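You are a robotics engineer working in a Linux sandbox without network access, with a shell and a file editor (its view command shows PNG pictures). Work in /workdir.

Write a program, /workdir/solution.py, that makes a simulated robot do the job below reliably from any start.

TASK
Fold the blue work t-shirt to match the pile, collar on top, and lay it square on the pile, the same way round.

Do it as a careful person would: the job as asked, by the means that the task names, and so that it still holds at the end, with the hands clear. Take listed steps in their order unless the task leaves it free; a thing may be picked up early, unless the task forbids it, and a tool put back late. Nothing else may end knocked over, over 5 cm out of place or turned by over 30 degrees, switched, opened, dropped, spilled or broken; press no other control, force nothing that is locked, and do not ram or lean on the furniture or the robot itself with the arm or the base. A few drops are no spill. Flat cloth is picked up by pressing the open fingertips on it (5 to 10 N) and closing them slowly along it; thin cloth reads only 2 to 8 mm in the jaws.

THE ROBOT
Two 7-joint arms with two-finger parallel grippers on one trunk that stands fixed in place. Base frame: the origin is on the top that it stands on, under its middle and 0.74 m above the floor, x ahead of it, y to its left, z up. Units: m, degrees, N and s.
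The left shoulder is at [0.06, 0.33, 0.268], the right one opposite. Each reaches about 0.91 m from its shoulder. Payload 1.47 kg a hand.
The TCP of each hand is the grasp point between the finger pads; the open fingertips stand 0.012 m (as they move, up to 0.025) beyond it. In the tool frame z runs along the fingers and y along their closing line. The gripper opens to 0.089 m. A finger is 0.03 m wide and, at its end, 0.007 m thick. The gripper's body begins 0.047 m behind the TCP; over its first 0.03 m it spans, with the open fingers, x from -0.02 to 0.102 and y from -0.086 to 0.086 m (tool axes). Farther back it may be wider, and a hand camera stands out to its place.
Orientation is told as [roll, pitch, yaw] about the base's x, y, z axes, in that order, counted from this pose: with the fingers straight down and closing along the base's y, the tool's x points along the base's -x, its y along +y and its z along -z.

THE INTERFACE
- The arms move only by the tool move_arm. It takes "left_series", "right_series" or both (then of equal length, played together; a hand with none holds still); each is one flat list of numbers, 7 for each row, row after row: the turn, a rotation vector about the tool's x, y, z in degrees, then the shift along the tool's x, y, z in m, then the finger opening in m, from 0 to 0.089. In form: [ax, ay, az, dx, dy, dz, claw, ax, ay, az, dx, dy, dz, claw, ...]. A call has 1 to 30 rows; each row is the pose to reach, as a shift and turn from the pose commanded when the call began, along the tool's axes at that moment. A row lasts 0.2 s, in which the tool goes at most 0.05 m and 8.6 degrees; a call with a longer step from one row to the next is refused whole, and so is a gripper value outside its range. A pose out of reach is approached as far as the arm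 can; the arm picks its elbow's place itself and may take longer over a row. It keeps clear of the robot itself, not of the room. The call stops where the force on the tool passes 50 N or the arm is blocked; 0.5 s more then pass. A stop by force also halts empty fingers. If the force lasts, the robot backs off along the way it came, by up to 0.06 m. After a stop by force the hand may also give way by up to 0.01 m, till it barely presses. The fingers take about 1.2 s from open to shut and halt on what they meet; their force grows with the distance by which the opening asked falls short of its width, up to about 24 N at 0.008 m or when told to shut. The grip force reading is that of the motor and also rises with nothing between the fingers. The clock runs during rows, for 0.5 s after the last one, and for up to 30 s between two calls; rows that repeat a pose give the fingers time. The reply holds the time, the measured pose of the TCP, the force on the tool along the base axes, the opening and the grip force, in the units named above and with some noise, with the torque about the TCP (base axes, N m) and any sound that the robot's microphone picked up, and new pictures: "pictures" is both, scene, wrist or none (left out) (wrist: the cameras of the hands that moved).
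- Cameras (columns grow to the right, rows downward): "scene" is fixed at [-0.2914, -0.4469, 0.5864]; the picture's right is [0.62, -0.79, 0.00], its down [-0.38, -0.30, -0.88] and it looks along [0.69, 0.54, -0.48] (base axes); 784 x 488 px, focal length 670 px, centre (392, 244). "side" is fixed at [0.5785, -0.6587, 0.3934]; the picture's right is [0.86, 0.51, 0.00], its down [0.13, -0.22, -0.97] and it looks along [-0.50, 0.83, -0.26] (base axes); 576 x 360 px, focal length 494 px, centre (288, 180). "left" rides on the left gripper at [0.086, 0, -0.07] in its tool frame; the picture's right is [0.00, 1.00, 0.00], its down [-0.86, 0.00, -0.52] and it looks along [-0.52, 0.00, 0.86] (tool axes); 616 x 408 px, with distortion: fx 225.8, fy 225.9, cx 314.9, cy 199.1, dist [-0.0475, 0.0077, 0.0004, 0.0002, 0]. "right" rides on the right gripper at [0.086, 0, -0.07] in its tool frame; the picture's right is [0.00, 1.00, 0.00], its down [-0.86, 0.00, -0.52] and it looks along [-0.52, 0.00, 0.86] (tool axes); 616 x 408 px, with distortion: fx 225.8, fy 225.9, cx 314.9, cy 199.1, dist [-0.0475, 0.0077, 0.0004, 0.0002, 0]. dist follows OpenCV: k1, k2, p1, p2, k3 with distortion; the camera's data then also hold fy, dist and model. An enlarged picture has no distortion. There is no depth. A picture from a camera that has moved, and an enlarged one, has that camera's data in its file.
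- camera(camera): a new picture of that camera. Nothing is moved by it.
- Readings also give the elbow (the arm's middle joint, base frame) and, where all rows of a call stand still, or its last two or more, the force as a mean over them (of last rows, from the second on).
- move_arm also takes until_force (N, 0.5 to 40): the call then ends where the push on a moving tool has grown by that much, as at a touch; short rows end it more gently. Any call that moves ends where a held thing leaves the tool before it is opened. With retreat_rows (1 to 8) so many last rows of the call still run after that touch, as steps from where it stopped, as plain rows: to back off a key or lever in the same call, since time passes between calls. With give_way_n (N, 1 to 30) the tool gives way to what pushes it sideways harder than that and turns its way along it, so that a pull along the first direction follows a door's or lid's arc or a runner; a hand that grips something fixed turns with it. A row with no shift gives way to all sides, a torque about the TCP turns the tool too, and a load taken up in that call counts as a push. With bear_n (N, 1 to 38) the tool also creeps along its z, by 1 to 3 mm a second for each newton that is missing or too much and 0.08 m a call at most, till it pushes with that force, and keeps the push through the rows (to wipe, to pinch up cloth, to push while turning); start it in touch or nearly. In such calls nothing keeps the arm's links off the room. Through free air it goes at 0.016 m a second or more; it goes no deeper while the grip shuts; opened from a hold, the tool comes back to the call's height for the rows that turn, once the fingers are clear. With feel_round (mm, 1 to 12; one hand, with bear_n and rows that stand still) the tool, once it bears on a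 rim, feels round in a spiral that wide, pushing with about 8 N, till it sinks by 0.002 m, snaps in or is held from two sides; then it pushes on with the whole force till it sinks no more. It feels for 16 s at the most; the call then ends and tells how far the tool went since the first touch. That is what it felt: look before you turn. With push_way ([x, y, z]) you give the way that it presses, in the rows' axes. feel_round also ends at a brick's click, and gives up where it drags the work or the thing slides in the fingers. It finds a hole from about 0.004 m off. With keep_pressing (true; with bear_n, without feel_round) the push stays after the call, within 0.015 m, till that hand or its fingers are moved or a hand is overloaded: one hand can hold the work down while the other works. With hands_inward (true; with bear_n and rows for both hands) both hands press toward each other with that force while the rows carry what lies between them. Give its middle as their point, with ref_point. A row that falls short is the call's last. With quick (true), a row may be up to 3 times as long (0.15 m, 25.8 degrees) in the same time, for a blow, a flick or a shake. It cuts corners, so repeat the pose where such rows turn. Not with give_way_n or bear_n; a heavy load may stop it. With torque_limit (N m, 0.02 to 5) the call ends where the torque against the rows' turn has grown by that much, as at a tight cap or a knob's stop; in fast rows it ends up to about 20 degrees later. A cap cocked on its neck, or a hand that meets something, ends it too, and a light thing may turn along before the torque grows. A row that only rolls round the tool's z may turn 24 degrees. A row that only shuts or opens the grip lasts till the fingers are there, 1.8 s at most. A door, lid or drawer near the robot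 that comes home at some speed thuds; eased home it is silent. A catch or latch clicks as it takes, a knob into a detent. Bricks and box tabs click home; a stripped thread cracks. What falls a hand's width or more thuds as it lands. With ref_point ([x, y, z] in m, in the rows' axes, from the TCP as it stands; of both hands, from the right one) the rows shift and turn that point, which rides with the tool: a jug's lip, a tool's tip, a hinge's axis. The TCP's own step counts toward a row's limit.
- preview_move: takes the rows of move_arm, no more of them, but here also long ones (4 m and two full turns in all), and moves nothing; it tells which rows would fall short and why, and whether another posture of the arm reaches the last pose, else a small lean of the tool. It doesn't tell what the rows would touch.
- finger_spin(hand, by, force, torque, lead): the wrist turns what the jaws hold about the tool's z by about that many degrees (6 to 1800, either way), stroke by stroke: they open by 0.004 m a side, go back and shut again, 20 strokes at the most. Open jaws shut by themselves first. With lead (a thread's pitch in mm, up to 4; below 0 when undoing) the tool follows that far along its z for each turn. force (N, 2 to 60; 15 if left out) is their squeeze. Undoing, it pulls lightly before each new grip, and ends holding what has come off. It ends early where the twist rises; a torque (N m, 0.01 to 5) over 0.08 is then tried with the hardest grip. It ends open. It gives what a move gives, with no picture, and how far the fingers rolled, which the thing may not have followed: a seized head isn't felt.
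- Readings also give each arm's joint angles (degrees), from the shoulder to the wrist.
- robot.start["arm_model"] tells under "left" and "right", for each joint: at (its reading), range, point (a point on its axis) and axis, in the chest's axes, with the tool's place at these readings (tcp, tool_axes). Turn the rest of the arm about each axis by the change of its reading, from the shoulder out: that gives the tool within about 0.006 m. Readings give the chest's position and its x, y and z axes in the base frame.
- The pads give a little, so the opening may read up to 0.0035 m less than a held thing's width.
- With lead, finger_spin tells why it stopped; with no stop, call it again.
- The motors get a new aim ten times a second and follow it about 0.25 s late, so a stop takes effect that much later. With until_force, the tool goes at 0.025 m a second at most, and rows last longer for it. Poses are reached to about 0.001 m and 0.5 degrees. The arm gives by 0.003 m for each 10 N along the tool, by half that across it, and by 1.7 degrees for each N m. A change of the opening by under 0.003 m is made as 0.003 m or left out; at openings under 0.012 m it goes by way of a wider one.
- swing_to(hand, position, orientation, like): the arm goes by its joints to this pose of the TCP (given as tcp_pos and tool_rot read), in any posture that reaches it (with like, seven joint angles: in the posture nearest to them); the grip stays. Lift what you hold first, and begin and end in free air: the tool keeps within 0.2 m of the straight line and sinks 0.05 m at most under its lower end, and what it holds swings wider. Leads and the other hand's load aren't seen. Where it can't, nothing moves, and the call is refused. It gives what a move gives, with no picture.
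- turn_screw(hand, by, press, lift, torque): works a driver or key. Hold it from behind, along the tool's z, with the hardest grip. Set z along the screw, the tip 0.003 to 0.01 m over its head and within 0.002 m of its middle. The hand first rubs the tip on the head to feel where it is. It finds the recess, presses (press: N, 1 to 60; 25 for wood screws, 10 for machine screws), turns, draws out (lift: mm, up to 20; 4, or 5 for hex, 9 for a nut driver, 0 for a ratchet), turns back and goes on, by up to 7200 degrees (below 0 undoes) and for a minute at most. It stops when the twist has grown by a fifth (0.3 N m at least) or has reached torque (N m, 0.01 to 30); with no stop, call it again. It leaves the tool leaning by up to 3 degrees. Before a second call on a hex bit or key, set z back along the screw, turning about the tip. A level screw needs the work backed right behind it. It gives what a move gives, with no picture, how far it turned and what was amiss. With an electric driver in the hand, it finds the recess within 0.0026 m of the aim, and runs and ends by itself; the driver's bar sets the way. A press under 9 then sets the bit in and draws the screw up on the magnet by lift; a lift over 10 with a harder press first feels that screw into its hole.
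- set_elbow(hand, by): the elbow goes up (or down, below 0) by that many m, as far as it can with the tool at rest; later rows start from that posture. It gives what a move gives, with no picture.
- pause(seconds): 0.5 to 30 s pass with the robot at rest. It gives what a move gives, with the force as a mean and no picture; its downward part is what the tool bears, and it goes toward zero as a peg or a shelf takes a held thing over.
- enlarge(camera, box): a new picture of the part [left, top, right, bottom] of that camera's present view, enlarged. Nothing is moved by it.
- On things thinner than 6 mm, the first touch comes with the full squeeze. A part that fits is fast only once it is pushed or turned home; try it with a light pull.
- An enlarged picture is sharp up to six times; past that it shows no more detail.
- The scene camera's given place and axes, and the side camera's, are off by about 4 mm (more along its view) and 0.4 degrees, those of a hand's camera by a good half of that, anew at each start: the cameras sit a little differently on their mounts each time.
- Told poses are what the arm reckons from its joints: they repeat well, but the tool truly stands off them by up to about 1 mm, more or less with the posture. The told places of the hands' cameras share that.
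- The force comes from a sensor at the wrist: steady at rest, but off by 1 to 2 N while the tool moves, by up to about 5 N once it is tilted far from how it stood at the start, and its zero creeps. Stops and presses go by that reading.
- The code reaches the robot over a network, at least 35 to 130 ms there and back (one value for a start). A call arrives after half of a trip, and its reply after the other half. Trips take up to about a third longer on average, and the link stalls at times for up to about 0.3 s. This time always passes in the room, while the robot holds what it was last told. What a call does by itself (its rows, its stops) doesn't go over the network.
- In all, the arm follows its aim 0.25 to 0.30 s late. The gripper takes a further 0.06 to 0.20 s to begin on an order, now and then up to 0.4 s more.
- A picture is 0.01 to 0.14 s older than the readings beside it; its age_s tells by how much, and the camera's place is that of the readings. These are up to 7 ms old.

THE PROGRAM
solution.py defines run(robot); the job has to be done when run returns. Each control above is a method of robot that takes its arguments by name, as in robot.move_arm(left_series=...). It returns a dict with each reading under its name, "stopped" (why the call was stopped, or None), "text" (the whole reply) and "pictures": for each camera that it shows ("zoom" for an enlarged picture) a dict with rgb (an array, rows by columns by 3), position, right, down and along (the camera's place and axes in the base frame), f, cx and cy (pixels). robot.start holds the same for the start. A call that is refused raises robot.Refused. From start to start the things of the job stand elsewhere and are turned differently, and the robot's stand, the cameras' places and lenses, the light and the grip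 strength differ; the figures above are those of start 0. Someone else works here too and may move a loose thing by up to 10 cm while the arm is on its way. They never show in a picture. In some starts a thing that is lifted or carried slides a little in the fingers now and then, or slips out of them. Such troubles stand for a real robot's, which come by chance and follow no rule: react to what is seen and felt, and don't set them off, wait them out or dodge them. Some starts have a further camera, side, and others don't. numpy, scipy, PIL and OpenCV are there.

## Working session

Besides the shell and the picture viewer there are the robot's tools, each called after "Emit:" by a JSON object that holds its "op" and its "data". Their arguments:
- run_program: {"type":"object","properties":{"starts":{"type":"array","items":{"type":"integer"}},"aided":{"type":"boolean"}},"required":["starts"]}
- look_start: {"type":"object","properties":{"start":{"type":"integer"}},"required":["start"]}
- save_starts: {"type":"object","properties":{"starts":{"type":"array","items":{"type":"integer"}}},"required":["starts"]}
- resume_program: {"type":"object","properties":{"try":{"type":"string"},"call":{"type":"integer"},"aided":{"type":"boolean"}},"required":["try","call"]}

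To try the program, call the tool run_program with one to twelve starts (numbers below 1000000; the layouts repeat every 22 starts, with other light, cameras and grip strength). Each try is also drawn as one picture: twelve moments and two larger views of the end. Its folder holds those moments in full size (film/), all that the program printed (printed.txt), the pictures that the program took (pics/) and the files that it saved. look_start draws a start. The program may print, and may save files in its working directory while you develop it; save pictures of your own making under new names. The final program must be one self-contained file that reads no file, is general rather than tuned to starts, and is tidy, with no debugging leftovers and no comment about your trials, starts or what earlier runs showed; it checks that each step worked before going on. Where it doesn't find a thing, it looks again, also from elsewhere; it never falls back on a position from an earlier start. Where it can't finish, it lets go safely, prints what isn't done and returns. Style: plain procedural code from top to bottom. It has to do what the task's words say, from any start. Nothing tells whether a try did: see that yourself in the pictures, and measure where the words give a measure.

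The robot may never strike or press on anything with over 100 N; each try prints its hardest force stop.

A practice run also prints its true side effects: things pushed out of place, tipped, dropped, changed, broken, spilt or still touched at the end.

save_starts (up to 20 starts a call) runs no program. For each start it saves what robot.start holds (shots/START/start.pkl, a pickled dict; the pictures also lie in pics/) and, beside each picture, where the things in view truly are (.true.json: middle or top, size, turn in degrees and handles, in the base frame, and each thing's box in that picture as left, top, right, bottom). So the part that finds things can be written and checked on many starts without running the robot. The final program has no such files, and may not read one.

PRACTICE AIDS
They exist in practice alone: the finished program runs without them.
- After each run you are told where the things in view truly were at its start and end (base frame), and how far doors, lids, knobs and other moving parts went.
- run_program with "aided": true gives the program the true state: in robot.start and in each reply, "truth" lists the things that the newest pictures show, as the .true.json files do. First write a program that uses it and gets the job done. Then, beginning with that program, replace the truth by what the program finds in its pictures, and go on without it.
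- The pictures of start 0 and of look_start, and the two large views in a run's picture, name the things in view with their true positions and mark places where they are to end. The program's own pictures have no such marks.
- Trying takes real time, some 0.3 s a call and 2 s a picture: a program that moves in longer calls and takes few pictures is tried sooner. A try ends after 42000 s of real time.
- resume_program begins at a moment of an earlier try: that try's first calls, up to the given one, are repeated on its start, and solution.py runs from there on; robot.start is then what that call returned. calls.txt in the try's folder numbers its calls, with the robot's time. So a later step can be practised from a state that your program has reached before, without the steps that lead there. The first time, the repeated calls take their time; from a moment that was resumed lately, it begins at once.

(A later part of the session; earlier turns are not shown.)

View /workdir/view/a.jpg

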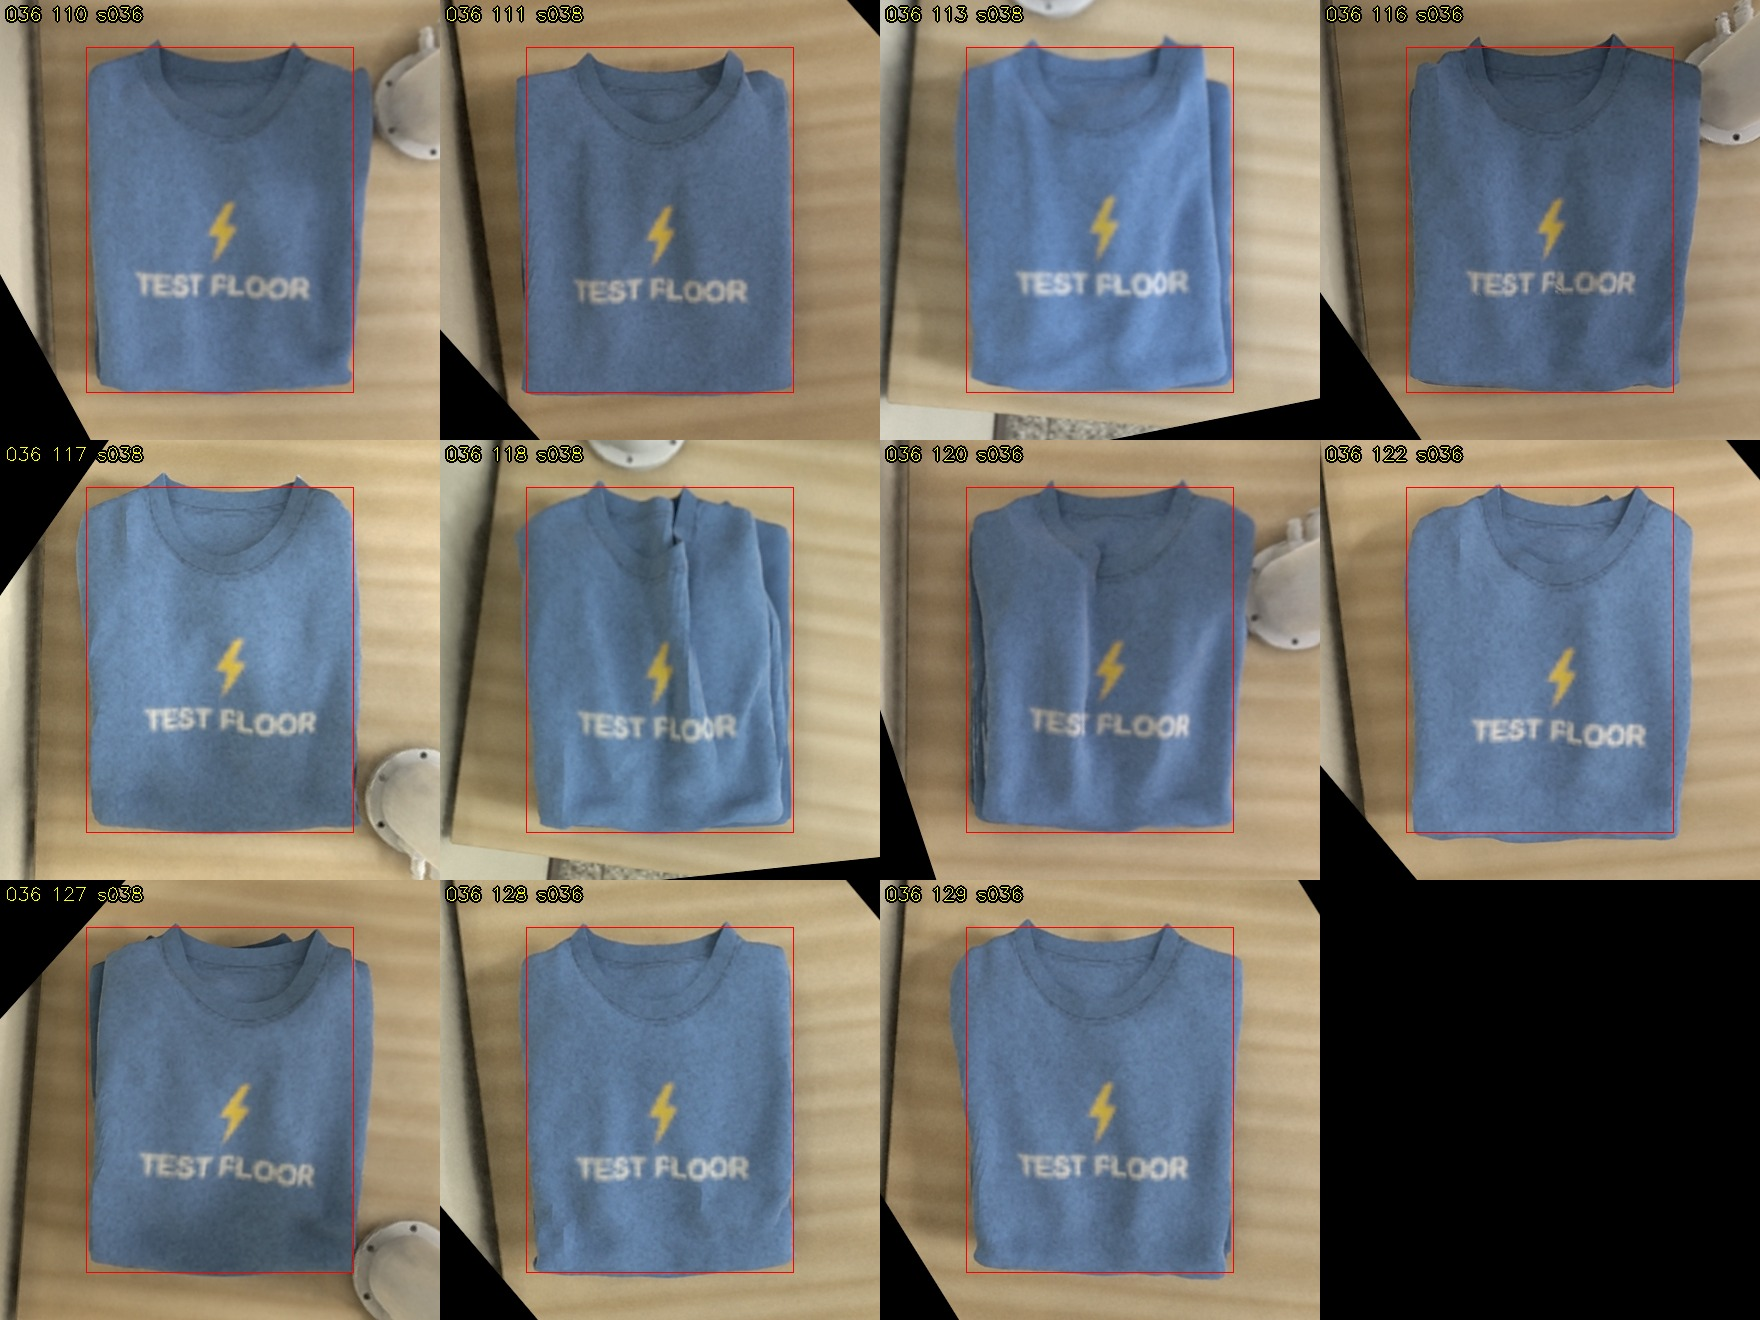

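View /workdir/view/b.jpg

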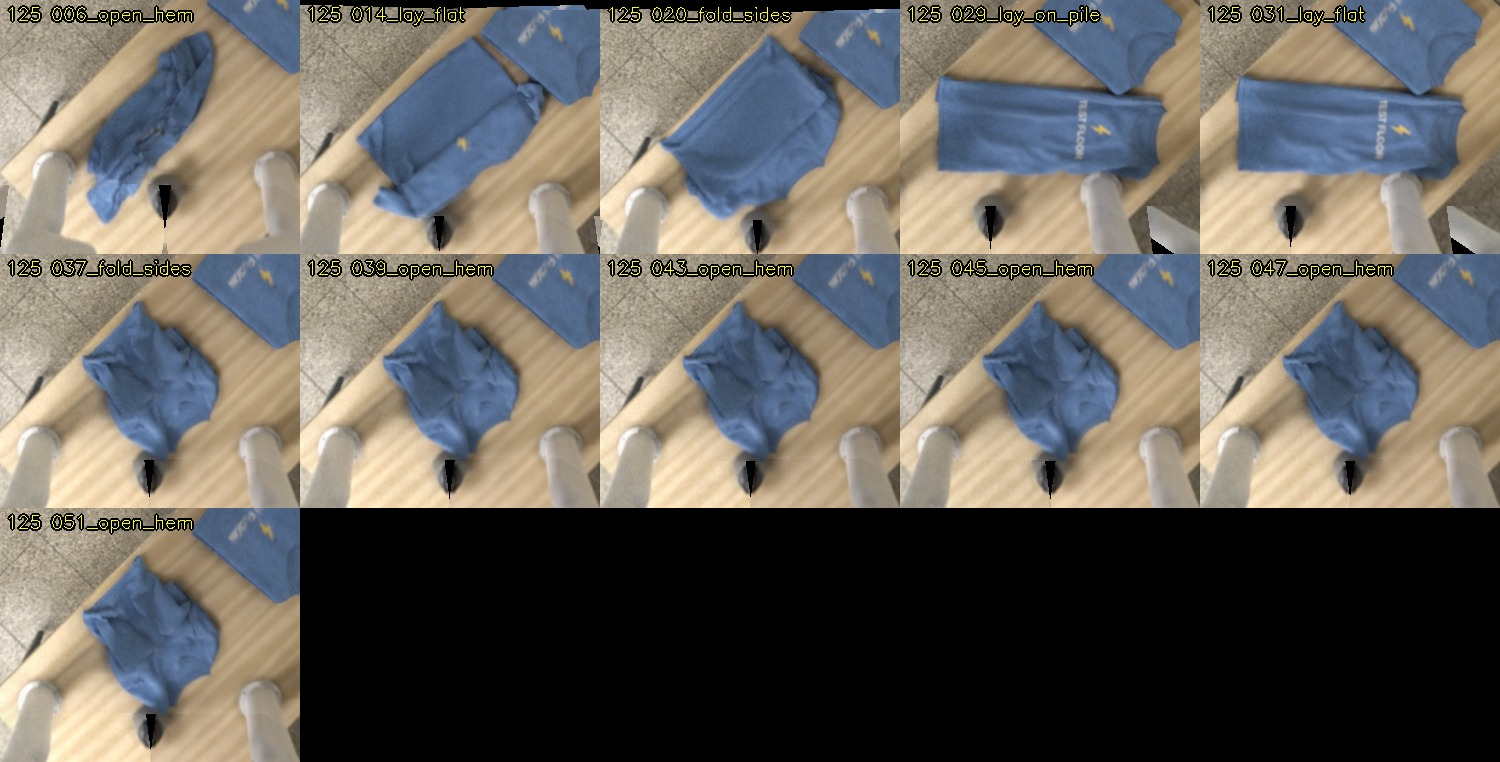

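```bash
cd /workdir && wc -l src/* && cat src/a_head.py src/b_plan.py
```

```text
   88 src/a_head.py
  207 src/b_plan.py
  138 src/c_move.py
  184 src/d_see.py
  233 src/e_route.py
  274 src/f_steps.py
 1124 total
"""Fold the t-shirt like those on the pile and lay it on top of them.

The shirt is handled four times, each time with both hands:
1. It is hung from its sleeves and laid down so that the hem lies open.
2. It is hung from the hem and laid down front up, with the shoulders flat.
3. It is hung from one side fold and laid down over the other: a strip as wide as the pile.
4. The strip is hung from its middle, which halves it, and is laid on the pile, collar first.

Places are in the base frame, in m and degrees. Pairs are in the order left hand, right hand.
"""
import itertools
import re

import cv2
import numpy as np
from scipy import ndimage, sparse
from scipy.linalg import block_diag
from scipy.spatial.transform import Rotation, Slerp

HANDS = ("left", "right")
WIDE_OPEN = 0.089
FINGERTIP = 0.0246

SHIRT_LENGTH = 0.685
SHIRT_WIDTH = 0.48
FOLDED = np.array([0.35, 0.275])
LETTERING_BEHIND = 0.072
PILE_HEIGHT = 0.06
TABLE = np.array([1.2, 0.7])

# Maps of the workplace, as seen from above, have a value for each of these places.
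CELL = 0.002
GRID = np.stack(np.meshgrid(np.arange(-0.5, 1.1, CELL), np.arange(-1.0, 1.0, CELL), indexing="ij"), -1)

# What the program knows: the robot, its last reply, its arms, the table and the pile.
KNOWN = {}
RANDOM = np.random.default_rng(0)


class Setback(Exception):
    """A step did not work."""


# ---------------------------------------------------------------- plane geometry

def heading(angle):
    return np.stack([np.cos(np.radians(angle)), np.sin(np.radians(angle))], -1)


def bearing(vector):
    return np.degrees(np.arctan2(vector[..., 1], vector[..., 0]))


def wrapped(angle):
    return (angle + 180) % 360 - 180


def from_frame(frame, points):
    """Table places of points given as (ahead, leftward) in a frame (x, y, angle)."""
    frame, points = np.asarray(frame, float), np.asarray(points, float)
    return (frame[..., :2] + points[..., :1] * heading(frame[..., 2])
            + points[..., 1:2] * heading(frame[..., 2] + 90))


def to_frame(frame, points):
    return (np.asarray(points)[..., :2] - frame[:2]) @ heading(frame[2] + np.array([0, 90])).T


def moved(frame, point, turn=0.0):
    return np.array([*from_frame(frame, point), frame[2] + turn])


def mirrored(points):
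    return np.array([(ahead, sign * aside) for ahead, aside in points for sign in (1, -1)])


def outside(frame, size, points):
    """How far points lie outside a rectangle about a frame; below zero inside it."""
    over = np.abs(to_frame(frame, points)) - size / 2
    return np.linalg.norm(np.maximum(over, 0), axis=-1) + np.minimum(over.max(-1), 0)


def looked_up(values, points):
    """The values of a map at some points."""
    cells = (points[..., :2] - GRID[0, 0]) / CELL
    return ndimage.map_coordinates(values, np.moveaxis(cells, -1, 0), order=1, mode="nearest")


# ---------------------------------------------------------------- planning for the arms

# The robot as balls. Those of the left arm: the joint they ride on, their place from it
# with all joints at zero, and their radius. The right arm is its mirror image.
ARM_BALLS = np.array([
    [0, .005, .012, 0, .057], [1, 0, -.07, 0, .064], [1, .005, -.07, .1, .064], [1, 0, 0, .11, .053],
    [1, 0, 0, .19, .05], [2, .047, -.028, 0, .055], [3, 0, .072, -.005, .056], [3, -.071, .062, .076, .057],
    [3, -.08, 0, .08, .055], [3, -.075, 0, .15, .051], [4, 0, .01, -.13, .042], [4, 0, .053, -.07, .036],
    [4, 0, .048, 0, .047], [5, 0, -.013, 0, .047], [5, -.076, 0, -.005, .045], [5, -.076, 0, .06, .045],
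    [6, 0, 0, .035, .05], [6, 0, .035, .087, .03], [6, 0, -.035, .087, .03], [6, -.05, 0, .03, .015],
    [6, -.088, 0, .075, .022], [6, .045, 0, .045, .027], [6, 0, 0, .14, .02]])
RIDES_ON, RADII = ARM_BALLS[:, 0].astype(int), ARM_BALLS[:, 4]
STAND_BALLS = np.array([[.06, y, z, .062] for y in (.33, -.33) for z in (.03, .1, .17)]
                       + [[0, 0, .04, .055], [.05, 0, .1, .04], [-.05, 0, .1, .055]]
                       + [[.018 - .24 * z, 0, z, .027] for z in np.arange(.16, .85, .05)]
                       + [[-.18, y, .85, .05] for y in (.045, -.045)])
MARGIN = 0.018

# How firmly an aim holds a hand to its place, to level fingertips, to its twist, to its lean
# and to its distance from the other hand.
EXACT = (300, 60, 60, 60, 0)
PASSING = (300, 0, 0, 30, 0)
PINCHING = (500, 60, 30, 4, 0)
PLUCKING = (300, 60, 1.5, 3, 0)
LAYING = (200, 3, 6, 1, 500)
ARCHING = (200, 3, 5, 2.2, 500)
CARRYING = (50, 1, 3.5, 0.7, 500)
LEAVING = (30, 1, 2, 0.7, 0)


def aim(tip, facing, firmness, lean=0.0):
    """A hand's aim: its fingertips' place, the bearing of its camera side and its lean that way."""
    return np.array([*tip, facing, lean, *firmness], float)


def aimed_axes(aims):
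    turns = np.stack([aims[..., 3], -aims[..., 4]], -1).reshape(-1, 2)
    axes = Rotation.from_euler("ZY", turns, degrees=True).as_matrix() * [1, -1, -1]
    return axes.reshape(aims.shape[:-1] + (3, 3))


def arm_chain(side, angles):
    """Joint places, the links' turns, fingertip and tool axes of one arm for rows of joint angles."""
    model = KNOWN["arms"][side]
    turn, shift = np.tile(np.eye(3), (len(angles), 1, 1)), KNOWN["chest"]
    places, turns = [], []
    for axis, point, change in zip(model["axis"], model["point"], (angles - model["at"]).T):
        places.append(turn @ point + shift)
        turn = turn @ Rotation.from_rotvec(np.outer(change, axis), degrees=True).as_matrix()
        turns.append(turn)
        shift = places[-1] - turn @ point
    tool = turn @ model["tool_axes"].T
    return np.stack(places, 1), np.stack(turns, 1), turn @ model["tcp"] + shift + FINGERTIP * tool[:, :, 2], tool


def held_point(tip, tool):
    """Held cloth hangs from a place a little behind the tips of leaning fingers, toward their upper edge."""
    return tip + np.concatenate([-0.014 * tool[..., :2, 2], 0.005 * tool[..., 2:, 0] ** 2], -1)


def overlap(balls, radii, others, other_radii):
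    """How deep each ball lies in the others."""
    squares = ((balls ** 2).sum(-1)[..., None] + (others ** 2).sum(-1)[..., None, :]
               - 2 * balls @ np.swapaxes(others, -1, -2))
    depths = np.maximum(radii[:, None] + other_radii - np.sqrt(np.abs(squares)), 0)
    return np.sqrt(np.einsum("...i,...i", depths, depths))


def faults(postures, aims, caution):
    """All that is amiss with each posture of both arms: missed aims, joint limits and lack of room.

    The caution tells how many times the usual margin is kept.
    """
    wanted, margin = aimed_axes(aims), caution * MARGIN
    terms, both, tips = [], [], []
    for side in (0, 1):
        angles, firmness = postures[:, side], aims[:, side, 5:]
        places, turns, tip, tool = arm_chain(side, angles)
        tip, askew = held_point(tip, tool), tool - wanted[:, side]
        terms += [firmness[:, :1] * (tip - aims[:, side, :3]), firmness[:, 1:2] * askew[:, 2:, 1],
                  firmness[:, 2:3] * askew[:, :2, 1], firmness[:, 3:4] * askew[:, :, 2]]
        low, high = KNOWN["arms"][side]["range"].T + min(caution, 1) * np.array([[8, 8, 8, 38, 8, 8, 8], [-8] * 7])
        terms += [0.5 * (angles - np.clip(angles, low, high)), 0.004 * min(caution, 1) * angles[:, [2, 4]]]
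        balls = places[:, RIDES_ON] + np.einsum("nbij,bj->nbi", turns[:, RIDES_ON], KNOWN["arms"][side]["balls"])
        off_pile = np.hypot(np.maximum(outside(KNOWN["pile"], FOLDED + 0.03, balls), 0),
                            np.maximum(balls[..., 2] - PILE_HEIGHT, 0))
        terms += [100 * np.maximum(RADII + 0.8 * margin - np.minimum(balls[..., 2], off_pile), 0),
                  170 * np.maximum(RADII[4:] + margin - looked_up(KNOWN["space"], balls[:, 4:]), 0),
                  130 * overlap(balls[:, 4:], RADII[4:] + 1.4 * margin, STAND_BALLS[:, :3], STAND_BALLS[:, 3]),
                  150 * overlap(balls[:, 11:], RADII[11:] + min(margin, MARGIN), balls[:, :5], RADII[:5])]
        both.append(balls)
        tips.append(tip)
    stretch = np.linalg.norm(tips[0] - tips[1], axis=1) - np.linalg.norm(aims[:, 0, :3] - aims[:, 1, :3], axis=1)
    padded = RADII + margin * np.where(RIDES_ON < 6, 0.8, 0.5)
    return np.concatenate(terms + [(aims[:, :, 9].min(1) * stretch)[:, None], 130 * overlap(both[0], padded, both[1], padded)], 1)


def effects(side, angles):
    """How each joint of an arm shifts the fingertip and turns the tool, for rows of joint angles."""
    places, turns, tip, _ = arm_chain(side, angles)
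    axes = np.einsum("nkij,kj->nki", turns, KNOWN["arms"][side]["axis"])
    return np.concatenate([np.cross(axes, tip[:, None] - places), axes], 2)


def step_weights(postures, stiffness):
    """The cost of the steps between postures, as a quadratic form.

    Rows move an arm by the least change of its joints, so a step that swings the elbow about a
    resting tool cannot be had and weighs heavily.
    """
    count = len(postures) - 1
    blocks = np.zeros((count, 2, 7, count, 2, 7))
    for side in (0, 1):
        for step, idle in enumerate(np.linalg.svd(effects(side, halved(postures)[1::2, side]))[0][:, :, 6]):
            blocks[step, side, :, step, side] = stiffness[0] * np.eye(7) + stiffness[1] * np.outer(idle, idle)
    steps = np.kron(np.diff(np.eye(count + 1), axis=0), np.eye(14))
    return steps.T @ blocks.reshape(14 * count, -1) @ steps


def halved(run):
    """A run of aims or postures with a further one in the middle of each step."""
    return np.insert(run, range(1, len(run)), (run[1:] + run[:-1]) / 2, 0)


def solve(aims, postures, rounds=25, movable=True, stiffness=(4e-4, 0.06), caution=1):
    """Improve a run of postures toward a run of aims by damped least squares; gives cost and postures.

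    Halfway between two postures only the room counts.
    """
    def cost_of(run):
        return (faults(halved(run), aims, caution) ** 2).sum() + run.ravel() @ weights @ run.ravel()

    count, damping = len(aims), 0.03
    aims = np.insert(aims, range(1, count), 0, 0)
    halving = sparse.kron(halved(np.eye(count)), sparse.eye(14), "csr")
    free = np.repeat(np.broadcast_to(movable, (count, 2)), 7)
    nudges = 0.01 * np.eye(15)[:, 1:].reshape(15, 2, 7)
    for _ in range(rounds):
        weights = step_weights(postures, stiffness)
        nudged = (halved(postures)[:, None] + nudges).reshape(-1, 2, 7)
        terms = faults(nudged, np.repeat(aims, 15, 0), caution).reshape(len(aims), 15, -1)
        slopes = (terms[:, 1:] - terms[:, :1]) / 0.01
        gradient = halving.T @ (slopes @ terms[:, 0, :, None]).ravel() + weights @ postures.ravel()
        curvature = halving.T @ block_diag(*(slopes @ slopes.transpose(0, 2, 1))) @ halving + weights
        curvature = curvature[np.ix_(free, free)]
        cost = cost_of(postures)
        while damping < 1e3:
            better = postures.copy()
            better.ravel()[free] -= np.linalg.solve(curvature + damping * np.eye(free.sum()), gradient[free])
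            if cost_of(better) < cost:
                postures, damping = better, damping / 3
                break
            damping *= 5
        else:
            break
    return cost_of(postures), postures


def first_guess(aims):
    """Postures near the aims, with each elbow straight above its arm."""
    bends = np.array(list(itertools.product(range(-100, 100, 8), range(36, 174, 8), range(-10, 170, 8))))
    samples = np.zeros((len(bends), 7))
    samples[:, [1, 3, 5]] = bends
    postures = np.zeros((len(aims), 2, 7))
    for side in (0, 1):
        places, _, tip, tool = arm_chain(side, samples)
        way = aims[:, side, :2] - places[0, 0, :2]
        misses = np.hypot(tip[:, 0] - places[0, 0, 0] - np.linalg.norm(way, axis=1)[:, None], tip[:, 2] - aims[:, side, 2:3])
        misses += np.maximum(0.15 - np.hypot(places[:, 4, 0] - places[0, 0, 0], np.maximum(places[:, 4, 2] - 0.3, 0)), 0)
        postures[:, side] = samples[np.argmin(12 * misses + np.abs(tool[:, 0, 2] - 0.15) + tool[:, 2, 2], 1)]
        sense = KNOWN["arms"][side]["axis"][0, 2]
        postures[:, side, 0] = sense * bearing(way)
        postures[:, side, 6] = np.clip(sense * np.unwrap(wrapped(bearing(way) - aims[:, side, 3]), period=360), -165, 165)
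    return postures


def tracked(aims, posture):
    """Postures for a run of aims, each found from the one before, and the first from a posture near it."""
    run = [solve(aims[[0, 0]], np.array([posture] * 2), 6)[1][0]]
    for step in zip(aims, aims[1:]):
        run.append(solve(np.array(step), np.array([run[-1]] * 2), 4, [[False], [True]])[1][1])
    return np.array(run)


def as_followed(run):
    """The postures, four to a step, that the arms take when rows lead the hands through the poses of a run."""
    marks = np.arange(len(run))
    rows = halved(halved(marks * 1.0))
    taken = np.repeat(run[:1], len(rows), 0)
    for side in (0, 1):
        _, _, tips, tools = arm_chain(side, run[:, side])
        tips, tools = halved(halved(tips)), Slerp(marks, Rotation.from_matrix(tools))(rows).as_matrix()
        angles = run[:1, side]
        for row in range(1, len(rows)):
            _, _, tip, tool = arm_chain(side, angles)
            step = np.r_[tips[row] - tip[0], Rotation.from_matrix(tools[row] @ tool[0].T).as_rotvec()]
            effect = effects(side, angles)[0]
            angles = angles + np.degrees(effect @ np.linalg.solve(effect.T @ effect + 1e-4 * np.eye(6), step))
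            taken[row, side] = angles
    return taken


def crowding(postures, caution):
    """The worst lack of room in any of some postures."""
    return (faults(postures, np.zeros((len(postures), 2, 10)), caution) ** 2).sum(1).max()
```

```bash
cd /workdir && cat src/c_move.py src/d_see.py
```

```text
# ---------------------------------------------------------------- moving

def call(control, **arguments):
    """Use a control of the robot and keep its readings."""
    reply = getattr(KNOWN["robot"], control)(**arguments)
    if "left_tcp_pos" in reply:
        KNOWN["reply"] = reply
    return reply


def readings(name):
    return np.array([KNOWN["reply"][f"{hand}_{name}"] for hand in HANDS], float)


def pose_now(side):
    """The TCP and the tool's axes as last read."""
    return (readings("tcp_pos")[side],
            Rotation.from_euler("xyz", readings("tool_rot")[side], degrees=True).as_matrix() * [-1, 1, -1])


def tips_now():
    return np.array([place + FINGERTIP * axes[:, 2] for place, axes in map(pose_now, (0, 1))])


def tips_of(postures):
    return np.stack([arm_chain(side, postures[:, side])[2] for side in (0, 1)], 1)


def rows_through(postures, pace, turn):
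    """The series that lead the hands through the poses of a run of postures, in rows of that size at most."""
    shifts, turns = [], []
    for side in (0, 1):
        place, axes = pose_now(side)
        _, _, tips, tools = arm_chain(side, postures[:, side])
        shifts.append(np.r_[[np.zeros(3)], (tips - FINGERTIP * tools[:, :, 2] - place) @ axes])
        turns.append(Rotation.from_matrix(np.r_[[np.eye(3)], axes.T @ tools]))
    sizes = [np.linalg.norm(np.diff(shift, axis=0), axis=1) / pace for shift in shifts]
    sizes += [np.degrees((each[:-1].inv() * each[1:]).magnitude()) / turn for each in turns]
    marks = np.r_[0, np.cumsum(np.max(sizes, 0) // 1 + 1)]
    rows = np.arange(1, marks[-1] + 1)
    return {f"{hand}_series": np.column_stack(
        [Slerp(marks, each)(rows).as_rotvec(degrees=True), *[np.interp(rows, marks, axis) for axis in shift.T],
         np.full(len(rows), KNOWN["jaws"])]).ravel().tolist() for hand, shift, each in zip(HANDS, shifts, turns)}


def follow(postures, pace=0.04):
    """Move the hands through a run of postures, in as few calls as will do."""
    while len(postures):
        for count in range(len(postures), 0, -1):
            series = rows_through(postures[:count], pace, 8.2)
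            if all(len(rows) <= 30 * 7 for rows in series.values()):
                break
        stopped = call("move_arm", **series)["stopped"]
        if stopped and "held thing" in stopped and KNOWN["plan"] is None:
            continue
        if stopped:
            raise Setback(f"a move was stopped: {stopped}")
        if np.linalg.norm(tips_of(postures)[count - 1] - tips_now(), axis=1).max() > 0.025:
            raise Setback("a move fell short")
        postures = postures[count:]


def shortfall(postures):
    """By how much the robot says it would miss the poses of a run of postures."""
    text = call("preview_move", **rows_through(postures, np.inf, np.inf))["text"]
    return max(map(float, re.findall(r"short by (\d+\.?\d*) m", text)), default=0.0)


def set_jaws(openings, **options):
    """Run the jaws through some openings while the hands stand still."""
    rows = [number for opening in openings for number in (0, 0, 0, 0, 0, 0, float(opening))]
    KNOWN["jaws"] = float(openings[-1])
    call("move_arm", left_series=rows, right_series=rows, **options)


def swing(posture):
    """Swing the arms, one after the other, to a posture in free air."""
    for side in (1, 0):
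        if np.abs(readings("joint angles") - posture)[side].max() < 4:
            continue
        _, _, tip, tool = arm_chain(side, posture[None, side])
        turn = Rotation.from_matrix(tool[0] * [-1, 1, -1]).as_euler("xyz", degrees=True)
        stopped = call("swing_to", hand=HANDS[side], position=(tip[0] - FINGERTIP * tool[0, :, 2]).tolist(),
                       orientation=turn.tolist(), like=posture[side].tolist())["stopped"]
        if stopped:
            raise Setback(f"a swing was stopped: {stopped}")


def rest_aims(lean=5.0, outward=0.0):
    """Aims high over the table, from where the hands' cameras overlook it."""
    return np.array([aim((0.365 + 0.003 * lean, 0.24 * sign, 0.525), outward * sign, EXACT, lean) for sign in (1, -1)])


def posture_for(aims):
    aims = np.array([aims, aims])
    return solve(aims, first_guess(aims))[1][0]


def way_up(posture, steps=8):
    """A run of postures by which rows lead from a posture to the resting places, however the hands face there."""
    aims = np.zeros((steps + 1, 2, 10))
    aims[-1] = [aim(each[:3], 0, PASSING) for each in rest_aims()]
    straight = np.linspace(posture, posture_for(rest_aims()), steps + 1)
    straight[..., 6] = posture[:, 6]
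    return solve(aims, straight, 30, np.arange(steps + 1)[:, None] > 0, (2e-3, 1.0), 2)[1]


def withdraw():
    """Take both hands, open, to their resting places, unless they are there."""
    KNOWN["jaws"] = WIDE_OPEN
    if np.linalg.norm(readings("tcp_pos") - rest_aims()[:, :3], axis=1).max() > 0.1:
        follow(way_up(readings("joint angles"))[1:])


def set_out(posture):
    """Go to a posture by way of the resting places, where elbows and wrists are swung to suit it."""
    withdraw()
    run = way_up(posture)[::-1]
    swing(run[0])
    follow(run[1:])


def hand_pictures(sides=(0, 1)):
    return [call("camera", camera=HANDS[side])["pictures"][HANDS[side]] for side in sides]


def pinch(opening):
    """Press the open fingertips on the cloth and shut them slowly along it."""
    closing = np.linspace(opening, 0, int(opening / 0.014) + 2)
    set_jaws([opening, opening, *closing], bear_n=8.0)


def check_grip(least):
    for hand, width in zip(HANDS, readings("gripper_width")):
        if width < least:
            raise Setback(f"the {hand} hand does not hold the cloth")


# ---------------------------------------------------------------- seeing

# The shirts are bluer than the first of these tints, the table is less blue than the second.
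BLUE, WOOD = 0.13, -0.07


def seen_at(picture, values, places, height):
    """Values over a hand's picture, read at places of that height; NaN out of view and behind the open jaws."""
    rays = np.concatenate([places, np.full(places.shape[:-1] + (1,), height)], -1) - picture["position"]
    depth = np.maximum(rays @ picture["along"], 1e-3)
    x, y = np.clip(rays @ picture["right"] / depth, -2.5, 2.5), np.clip(rays @ picture["down"] / depth, -1.5, 1.5)
    hidden = (y > 0.74) | ((y > 0.16) & (np.abs(x) > 0.3) & (np.abs(x) < 0.55 + 1.4 * y))
    k1, k2, p1, p2, k3 = picture.get("dist", [0] * 5)
    square = x * x + y * y
    scale = 1 + square * (k1 + square * (k2 + square * k3))
    column = picture["cx"] + picture["f"] * (x * scale + 2 * p1 * x * y + p2 * (square + 2 * x * x))
    row = picture["cy"] + picture.get("fy", picture["f"]) * (y * scale + p1 * (square + 2 * y * y) + 2 * p2 * x * y)
    read = ndimage.map_coordinates(values, [row - 0.5, column - 0.5], order=1, cval=np.nan)
    return np.where(hidden, np.nan, read)


def blueness(picture, places, height):
    """The tint at some places, freed of the picture's colour cast by way of the wood, the warmest colour in view."""
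    red, _, blue = np.moveaxis(picture["rgb"].astype(float), 2, 0)
    tint = (blue - red) / (blue + red + 20)
    cast = np.percentile(ndimage.uniform_filter(tint, 9), 4) + 0.235
    return seen_at(picture, tint - np.clip(cast, -0.1, 0.1), places, height)


def blend(pictures, layers, places):
    """One map from a map per picture, each counting most straight under its camera; zero where none sees."""
    weights = np.array([np.isfinite(layer) / (0.05 + ((places - picture["position"][:2]) ** 2).sum(-1)) ** 3
                        for picture, layer in zip(pictures, layers)])
    return (weights * np.nan_to_num(layers)).sum(0) / np.maximum(weights.sum(0), 1e-9)


def blue_map(pictures, places, height):
    return blend(pictures, [blueness(picture, places, height) for picture in pictures], places)


def depth_in(area):
    """How far each cell lies inside an area; below zero outside it."""
    return (ndimage.distance_transform_edt(area) - ndimage.distance_transform_edt(~area)) * CELL


def best_rectangle(scores, size):
    """The frame of the rectangle of that size that gathers the most of a map over the grid, and its mean."""
    def best_at(angle):
        frame = np.array([0.3, 0.0, angle])
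        cells = np.float32((from_frame(frame, patch) - GRID[0, 0]) / CELL)
        means = cv2.blur(cv2.remap(smooth, cells[..., 1], cells[..., 0], cv2.INTER_LINEAR), window,
                         borderType=cv2.BORDER_CONSTANT)
        return means.max(), *from_frame(frame, patch[means >= means.max() - 1e-4].mean(0)), angle

    step = 0.005
    smooth = cv2.GaussianBlur(np.float32(scores), (0, 0), 1.5)
    patch = np.stack(np.meshgrid(*[np.arange(-1.1, 1.1, step)] * 2, indexing="ij"), -1)
    window = tuple(int(side / step) // 2 * 2 + 1 for side in size[::-1])
    rough = max(best_at(angle) for angle in range(0, 180, 2))[3]
    mean, *frame = max(best_at(angle) for angle in rough + np.arange(-2, 2.1, 0.5))
    return np.array(frame), mean


def find_table(pictures):
    """The table is the rectangle across whose edges the warm colour of the wood falls off most."""
    slopes = []
    for picture in pictures:
        tint = blueness(picture, GRID, 0.0)
        slope = np.gradient(ndimage.gaussian_filter(np.where(tint > BLUE, np.nan, tint), 2), CELL)
        slopes.append(slope / np.hypot(np.hypot(*slope), 3.0))
    outflow = sum(np.gradient(blend(pictures, [slope[axis] for slope in slopes], GRID), CELL, axis=axis)
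                  for axis in (0, 1))
    frame, mean = best_rectangle(outflow, TABLE)
    return frame, mean * TABLE.prod() / (2 * TABLE.sum())


def find_space(pictures):
    """How far each cell lies inside the space for the arms: the table, the robot's place and where grainy floor shows."""
    table = outside(KNOWN["table"], TABLE, GRID)
    clear = table < 0.02
    for picture in pictures:
        light = np.log(picture["rgb"].sum(-1) + 30.0)
        grain = ndimage.median_filter(np.abs(ndimage.gaussian_laplace(light, 1.2))[::2, ::2], 7)
        grain = seen_at(picture, cv2.resize(grain, light.shape[::-1]), GRID, 0.0)
        clear |= grain > 1.25 * np.nanmedian(grain[table < 0])
    clear = ndimage.gaussian_filter(clear * 1.0, 0.015 / CELL) > 0.5
    own = np.all(np.abs(GRID) < (0.22, 0.48), -1)
    free = (table < 0) | own | (depth_in(clear) > 0.075)
    return ndimage.gaussian_filter(depth_in(free), 3)


def find_pile(pictures):
    """The pile is the blue rectangle; its frame points to the collar, away from the lettering."""
    tint = blue_map(pictures, GRID, PILE_HEIGHT - 0.01)
    frame, filled = best_rectangle(ndimage.binary_fill_holes(tint > BLUE), FOLDED)
    inner = outside(frame, FOLDED, GRID) < -0.045
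    printed = inner & (tint < 0.7 * np.median(tint[inner]))
    if printed.sum() < 50:
        return frame, 0.0
    if to_frame(frame, GRID[printed])[:, 0].mean() > 0:
        frame[2] = wrapped(frame[2] + 180)
    return frame, filled


def find_shirt(pictures, height):
    """The cells that the shirt covers: the largest blue patch on the table beside the pile, if there is one."""
    tint = blue_map(pictures, GRID, height)
    tint[(outside(KNOWN["table"], TABLE, GRID) > 0.04) | (outside(KNOWN["pile"], FOLDED, GRID) < 0.025)] = 0
    patches, count = ndimage.label(ndimage.binary_opening(tint > BLUE, iterations=2))
    areas = np.bincount(patches.ravel())[1:] * CELL ** 2
    if not count or areas.max() < 0.02:
        return None
    return ndimage.binary_fill_holes(patches == 1 + areas.argmax())


def farthest(cloth, angle):
    """The point of the shirt that lies farthest toward a bearing."""
    points = GRID[cloth]
    reach = points @ heading(angle)
    return points[reach > reach.max() - CELL].mean(0)


def just_inside(cloth, ends):
    """Places a finger's width inside some ends of the shirt."""
    points = GRID[cloth]
    return np.array([points[np.linalg.norm(points - end, axis=1) < 0.048].mean(0) for end in ends])


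def far_ends(cloth):
    """The two ends of the shirt, the way it is longest."""
    points = GRID[cloth]
    angle = max(range(0, 180, 3), key=lambda angle: np.ptp(points @ heading(angle)))
    return np.array([farthest(cloth, angle), farthest(cloth, angle + 180)])


def corners_toward(cloth, angle):
    """The shirt's corners toward a bearing: the one to the left of that way, then the other."""
    return np.array([farthest(cloth, angle + 32), farthest(cloth, angle - 32)])


def find_shoulder(cloth, angle, sign):
    """The frame between the tips of a collar that lies toward a bearing, as told by the left (1) or the right (-1)
    shoulder, and how far the outline of that shoulder is off its shape."""
    shape = np.array([(-0.017, 0.02), (-0.01, 0.05), (-0.001, 0.072), (-0.009, 0.085), (-0.015, 0.1), (-0.022, 0.12),
                      (-0.032, 0.145), (-0.043, 0.17)]) * [1, sign]
    middle = GRID[cloth].mean(0)
    tries = np.mgrid[-0.05:0.02:0.001, -0.07:0.07:0.002, -20:21:2].reshape(3, -1).T
    tries[:, 0] += (farthest(cloth, angle) - middle) @ heading(angle)
    frames = np.c_[from_frame((*middle, angle), tries), angle + tries[:, 2]]
    misfits = np.sqrt((looked_up(depth_in(cloth), from_frame(frames[:, None], shape)) ** 2).mean(1))
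    return frames[misfits.argmin()], misfits.min()


def creases(pictures, cloth, place):
    """How sharply light and shade change on the cloth about a place."""
    lights = [seen_at(picture, np.log(picture["rgb"].sum(-1) + 30.0), GRID, 0.008) for picture in pictures]
    sharpness = blend(pictures, [np.abs(ndimage.gaussian_laplace(light, 2.5)) for light in lights], GRID)
    return np.percentile(sharpness[(depth_in(cloth) > 0.016) & (np.linalg.norm(GRID - place, axis=-1) < 0.045)], 95)


def edge_along(cloth, start, angle):
    """Where the shirt ends, going from a place on it toward a bearing."""
    ray = start + np.arange(0, 0.5, 0.001)[:, None] * heading(angle)
    return ray[np.argmax(looked_up(cloth * 1.0, ray) < 0.5)]


def find_print(pictures, area, height):
    """The frame of the chest print within an area: the middle of its lettering, pointing to the yellow emblem."""
    tint = blue_map(pictures, GRID[area], height)
    places, pale = GRID[area][tint < 0.72 * np.median(tint)], tint[tint < 0.72 * np.median(tint)]
    if len(places) < 200 or pale.min() > -0.05:
        return None
    emblem = np.median(places[pale < pale.min() / 2], 0)
    letters = places[np.linalg.norm(places - emblem, axis=1) > 0.045]
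    counts = [(np.sum(np.abs((letters - emblem) @ heading(angle) + 0.058) < 0.014), angle) for angle in range(360)]
    letters = letters[np.abs((letters - emblem) @ heading(max(counts)[1]) + 0.058) < 0.02]
    if len(letters) < 100:
        return None
    across = np.linalg.svd(letters - letters.mean(0), full_matrices=False)[2][1]
    frame = np.array([*letters.mean(0), bearing(across * np.sign(across @ (emblem - letters.mean(0))))])
    frame[:2] = from_frame(frame, (0, np.percentile(to_frame(frame, letters)[:, 1], [2, 98]).mean()))
    return frame
```

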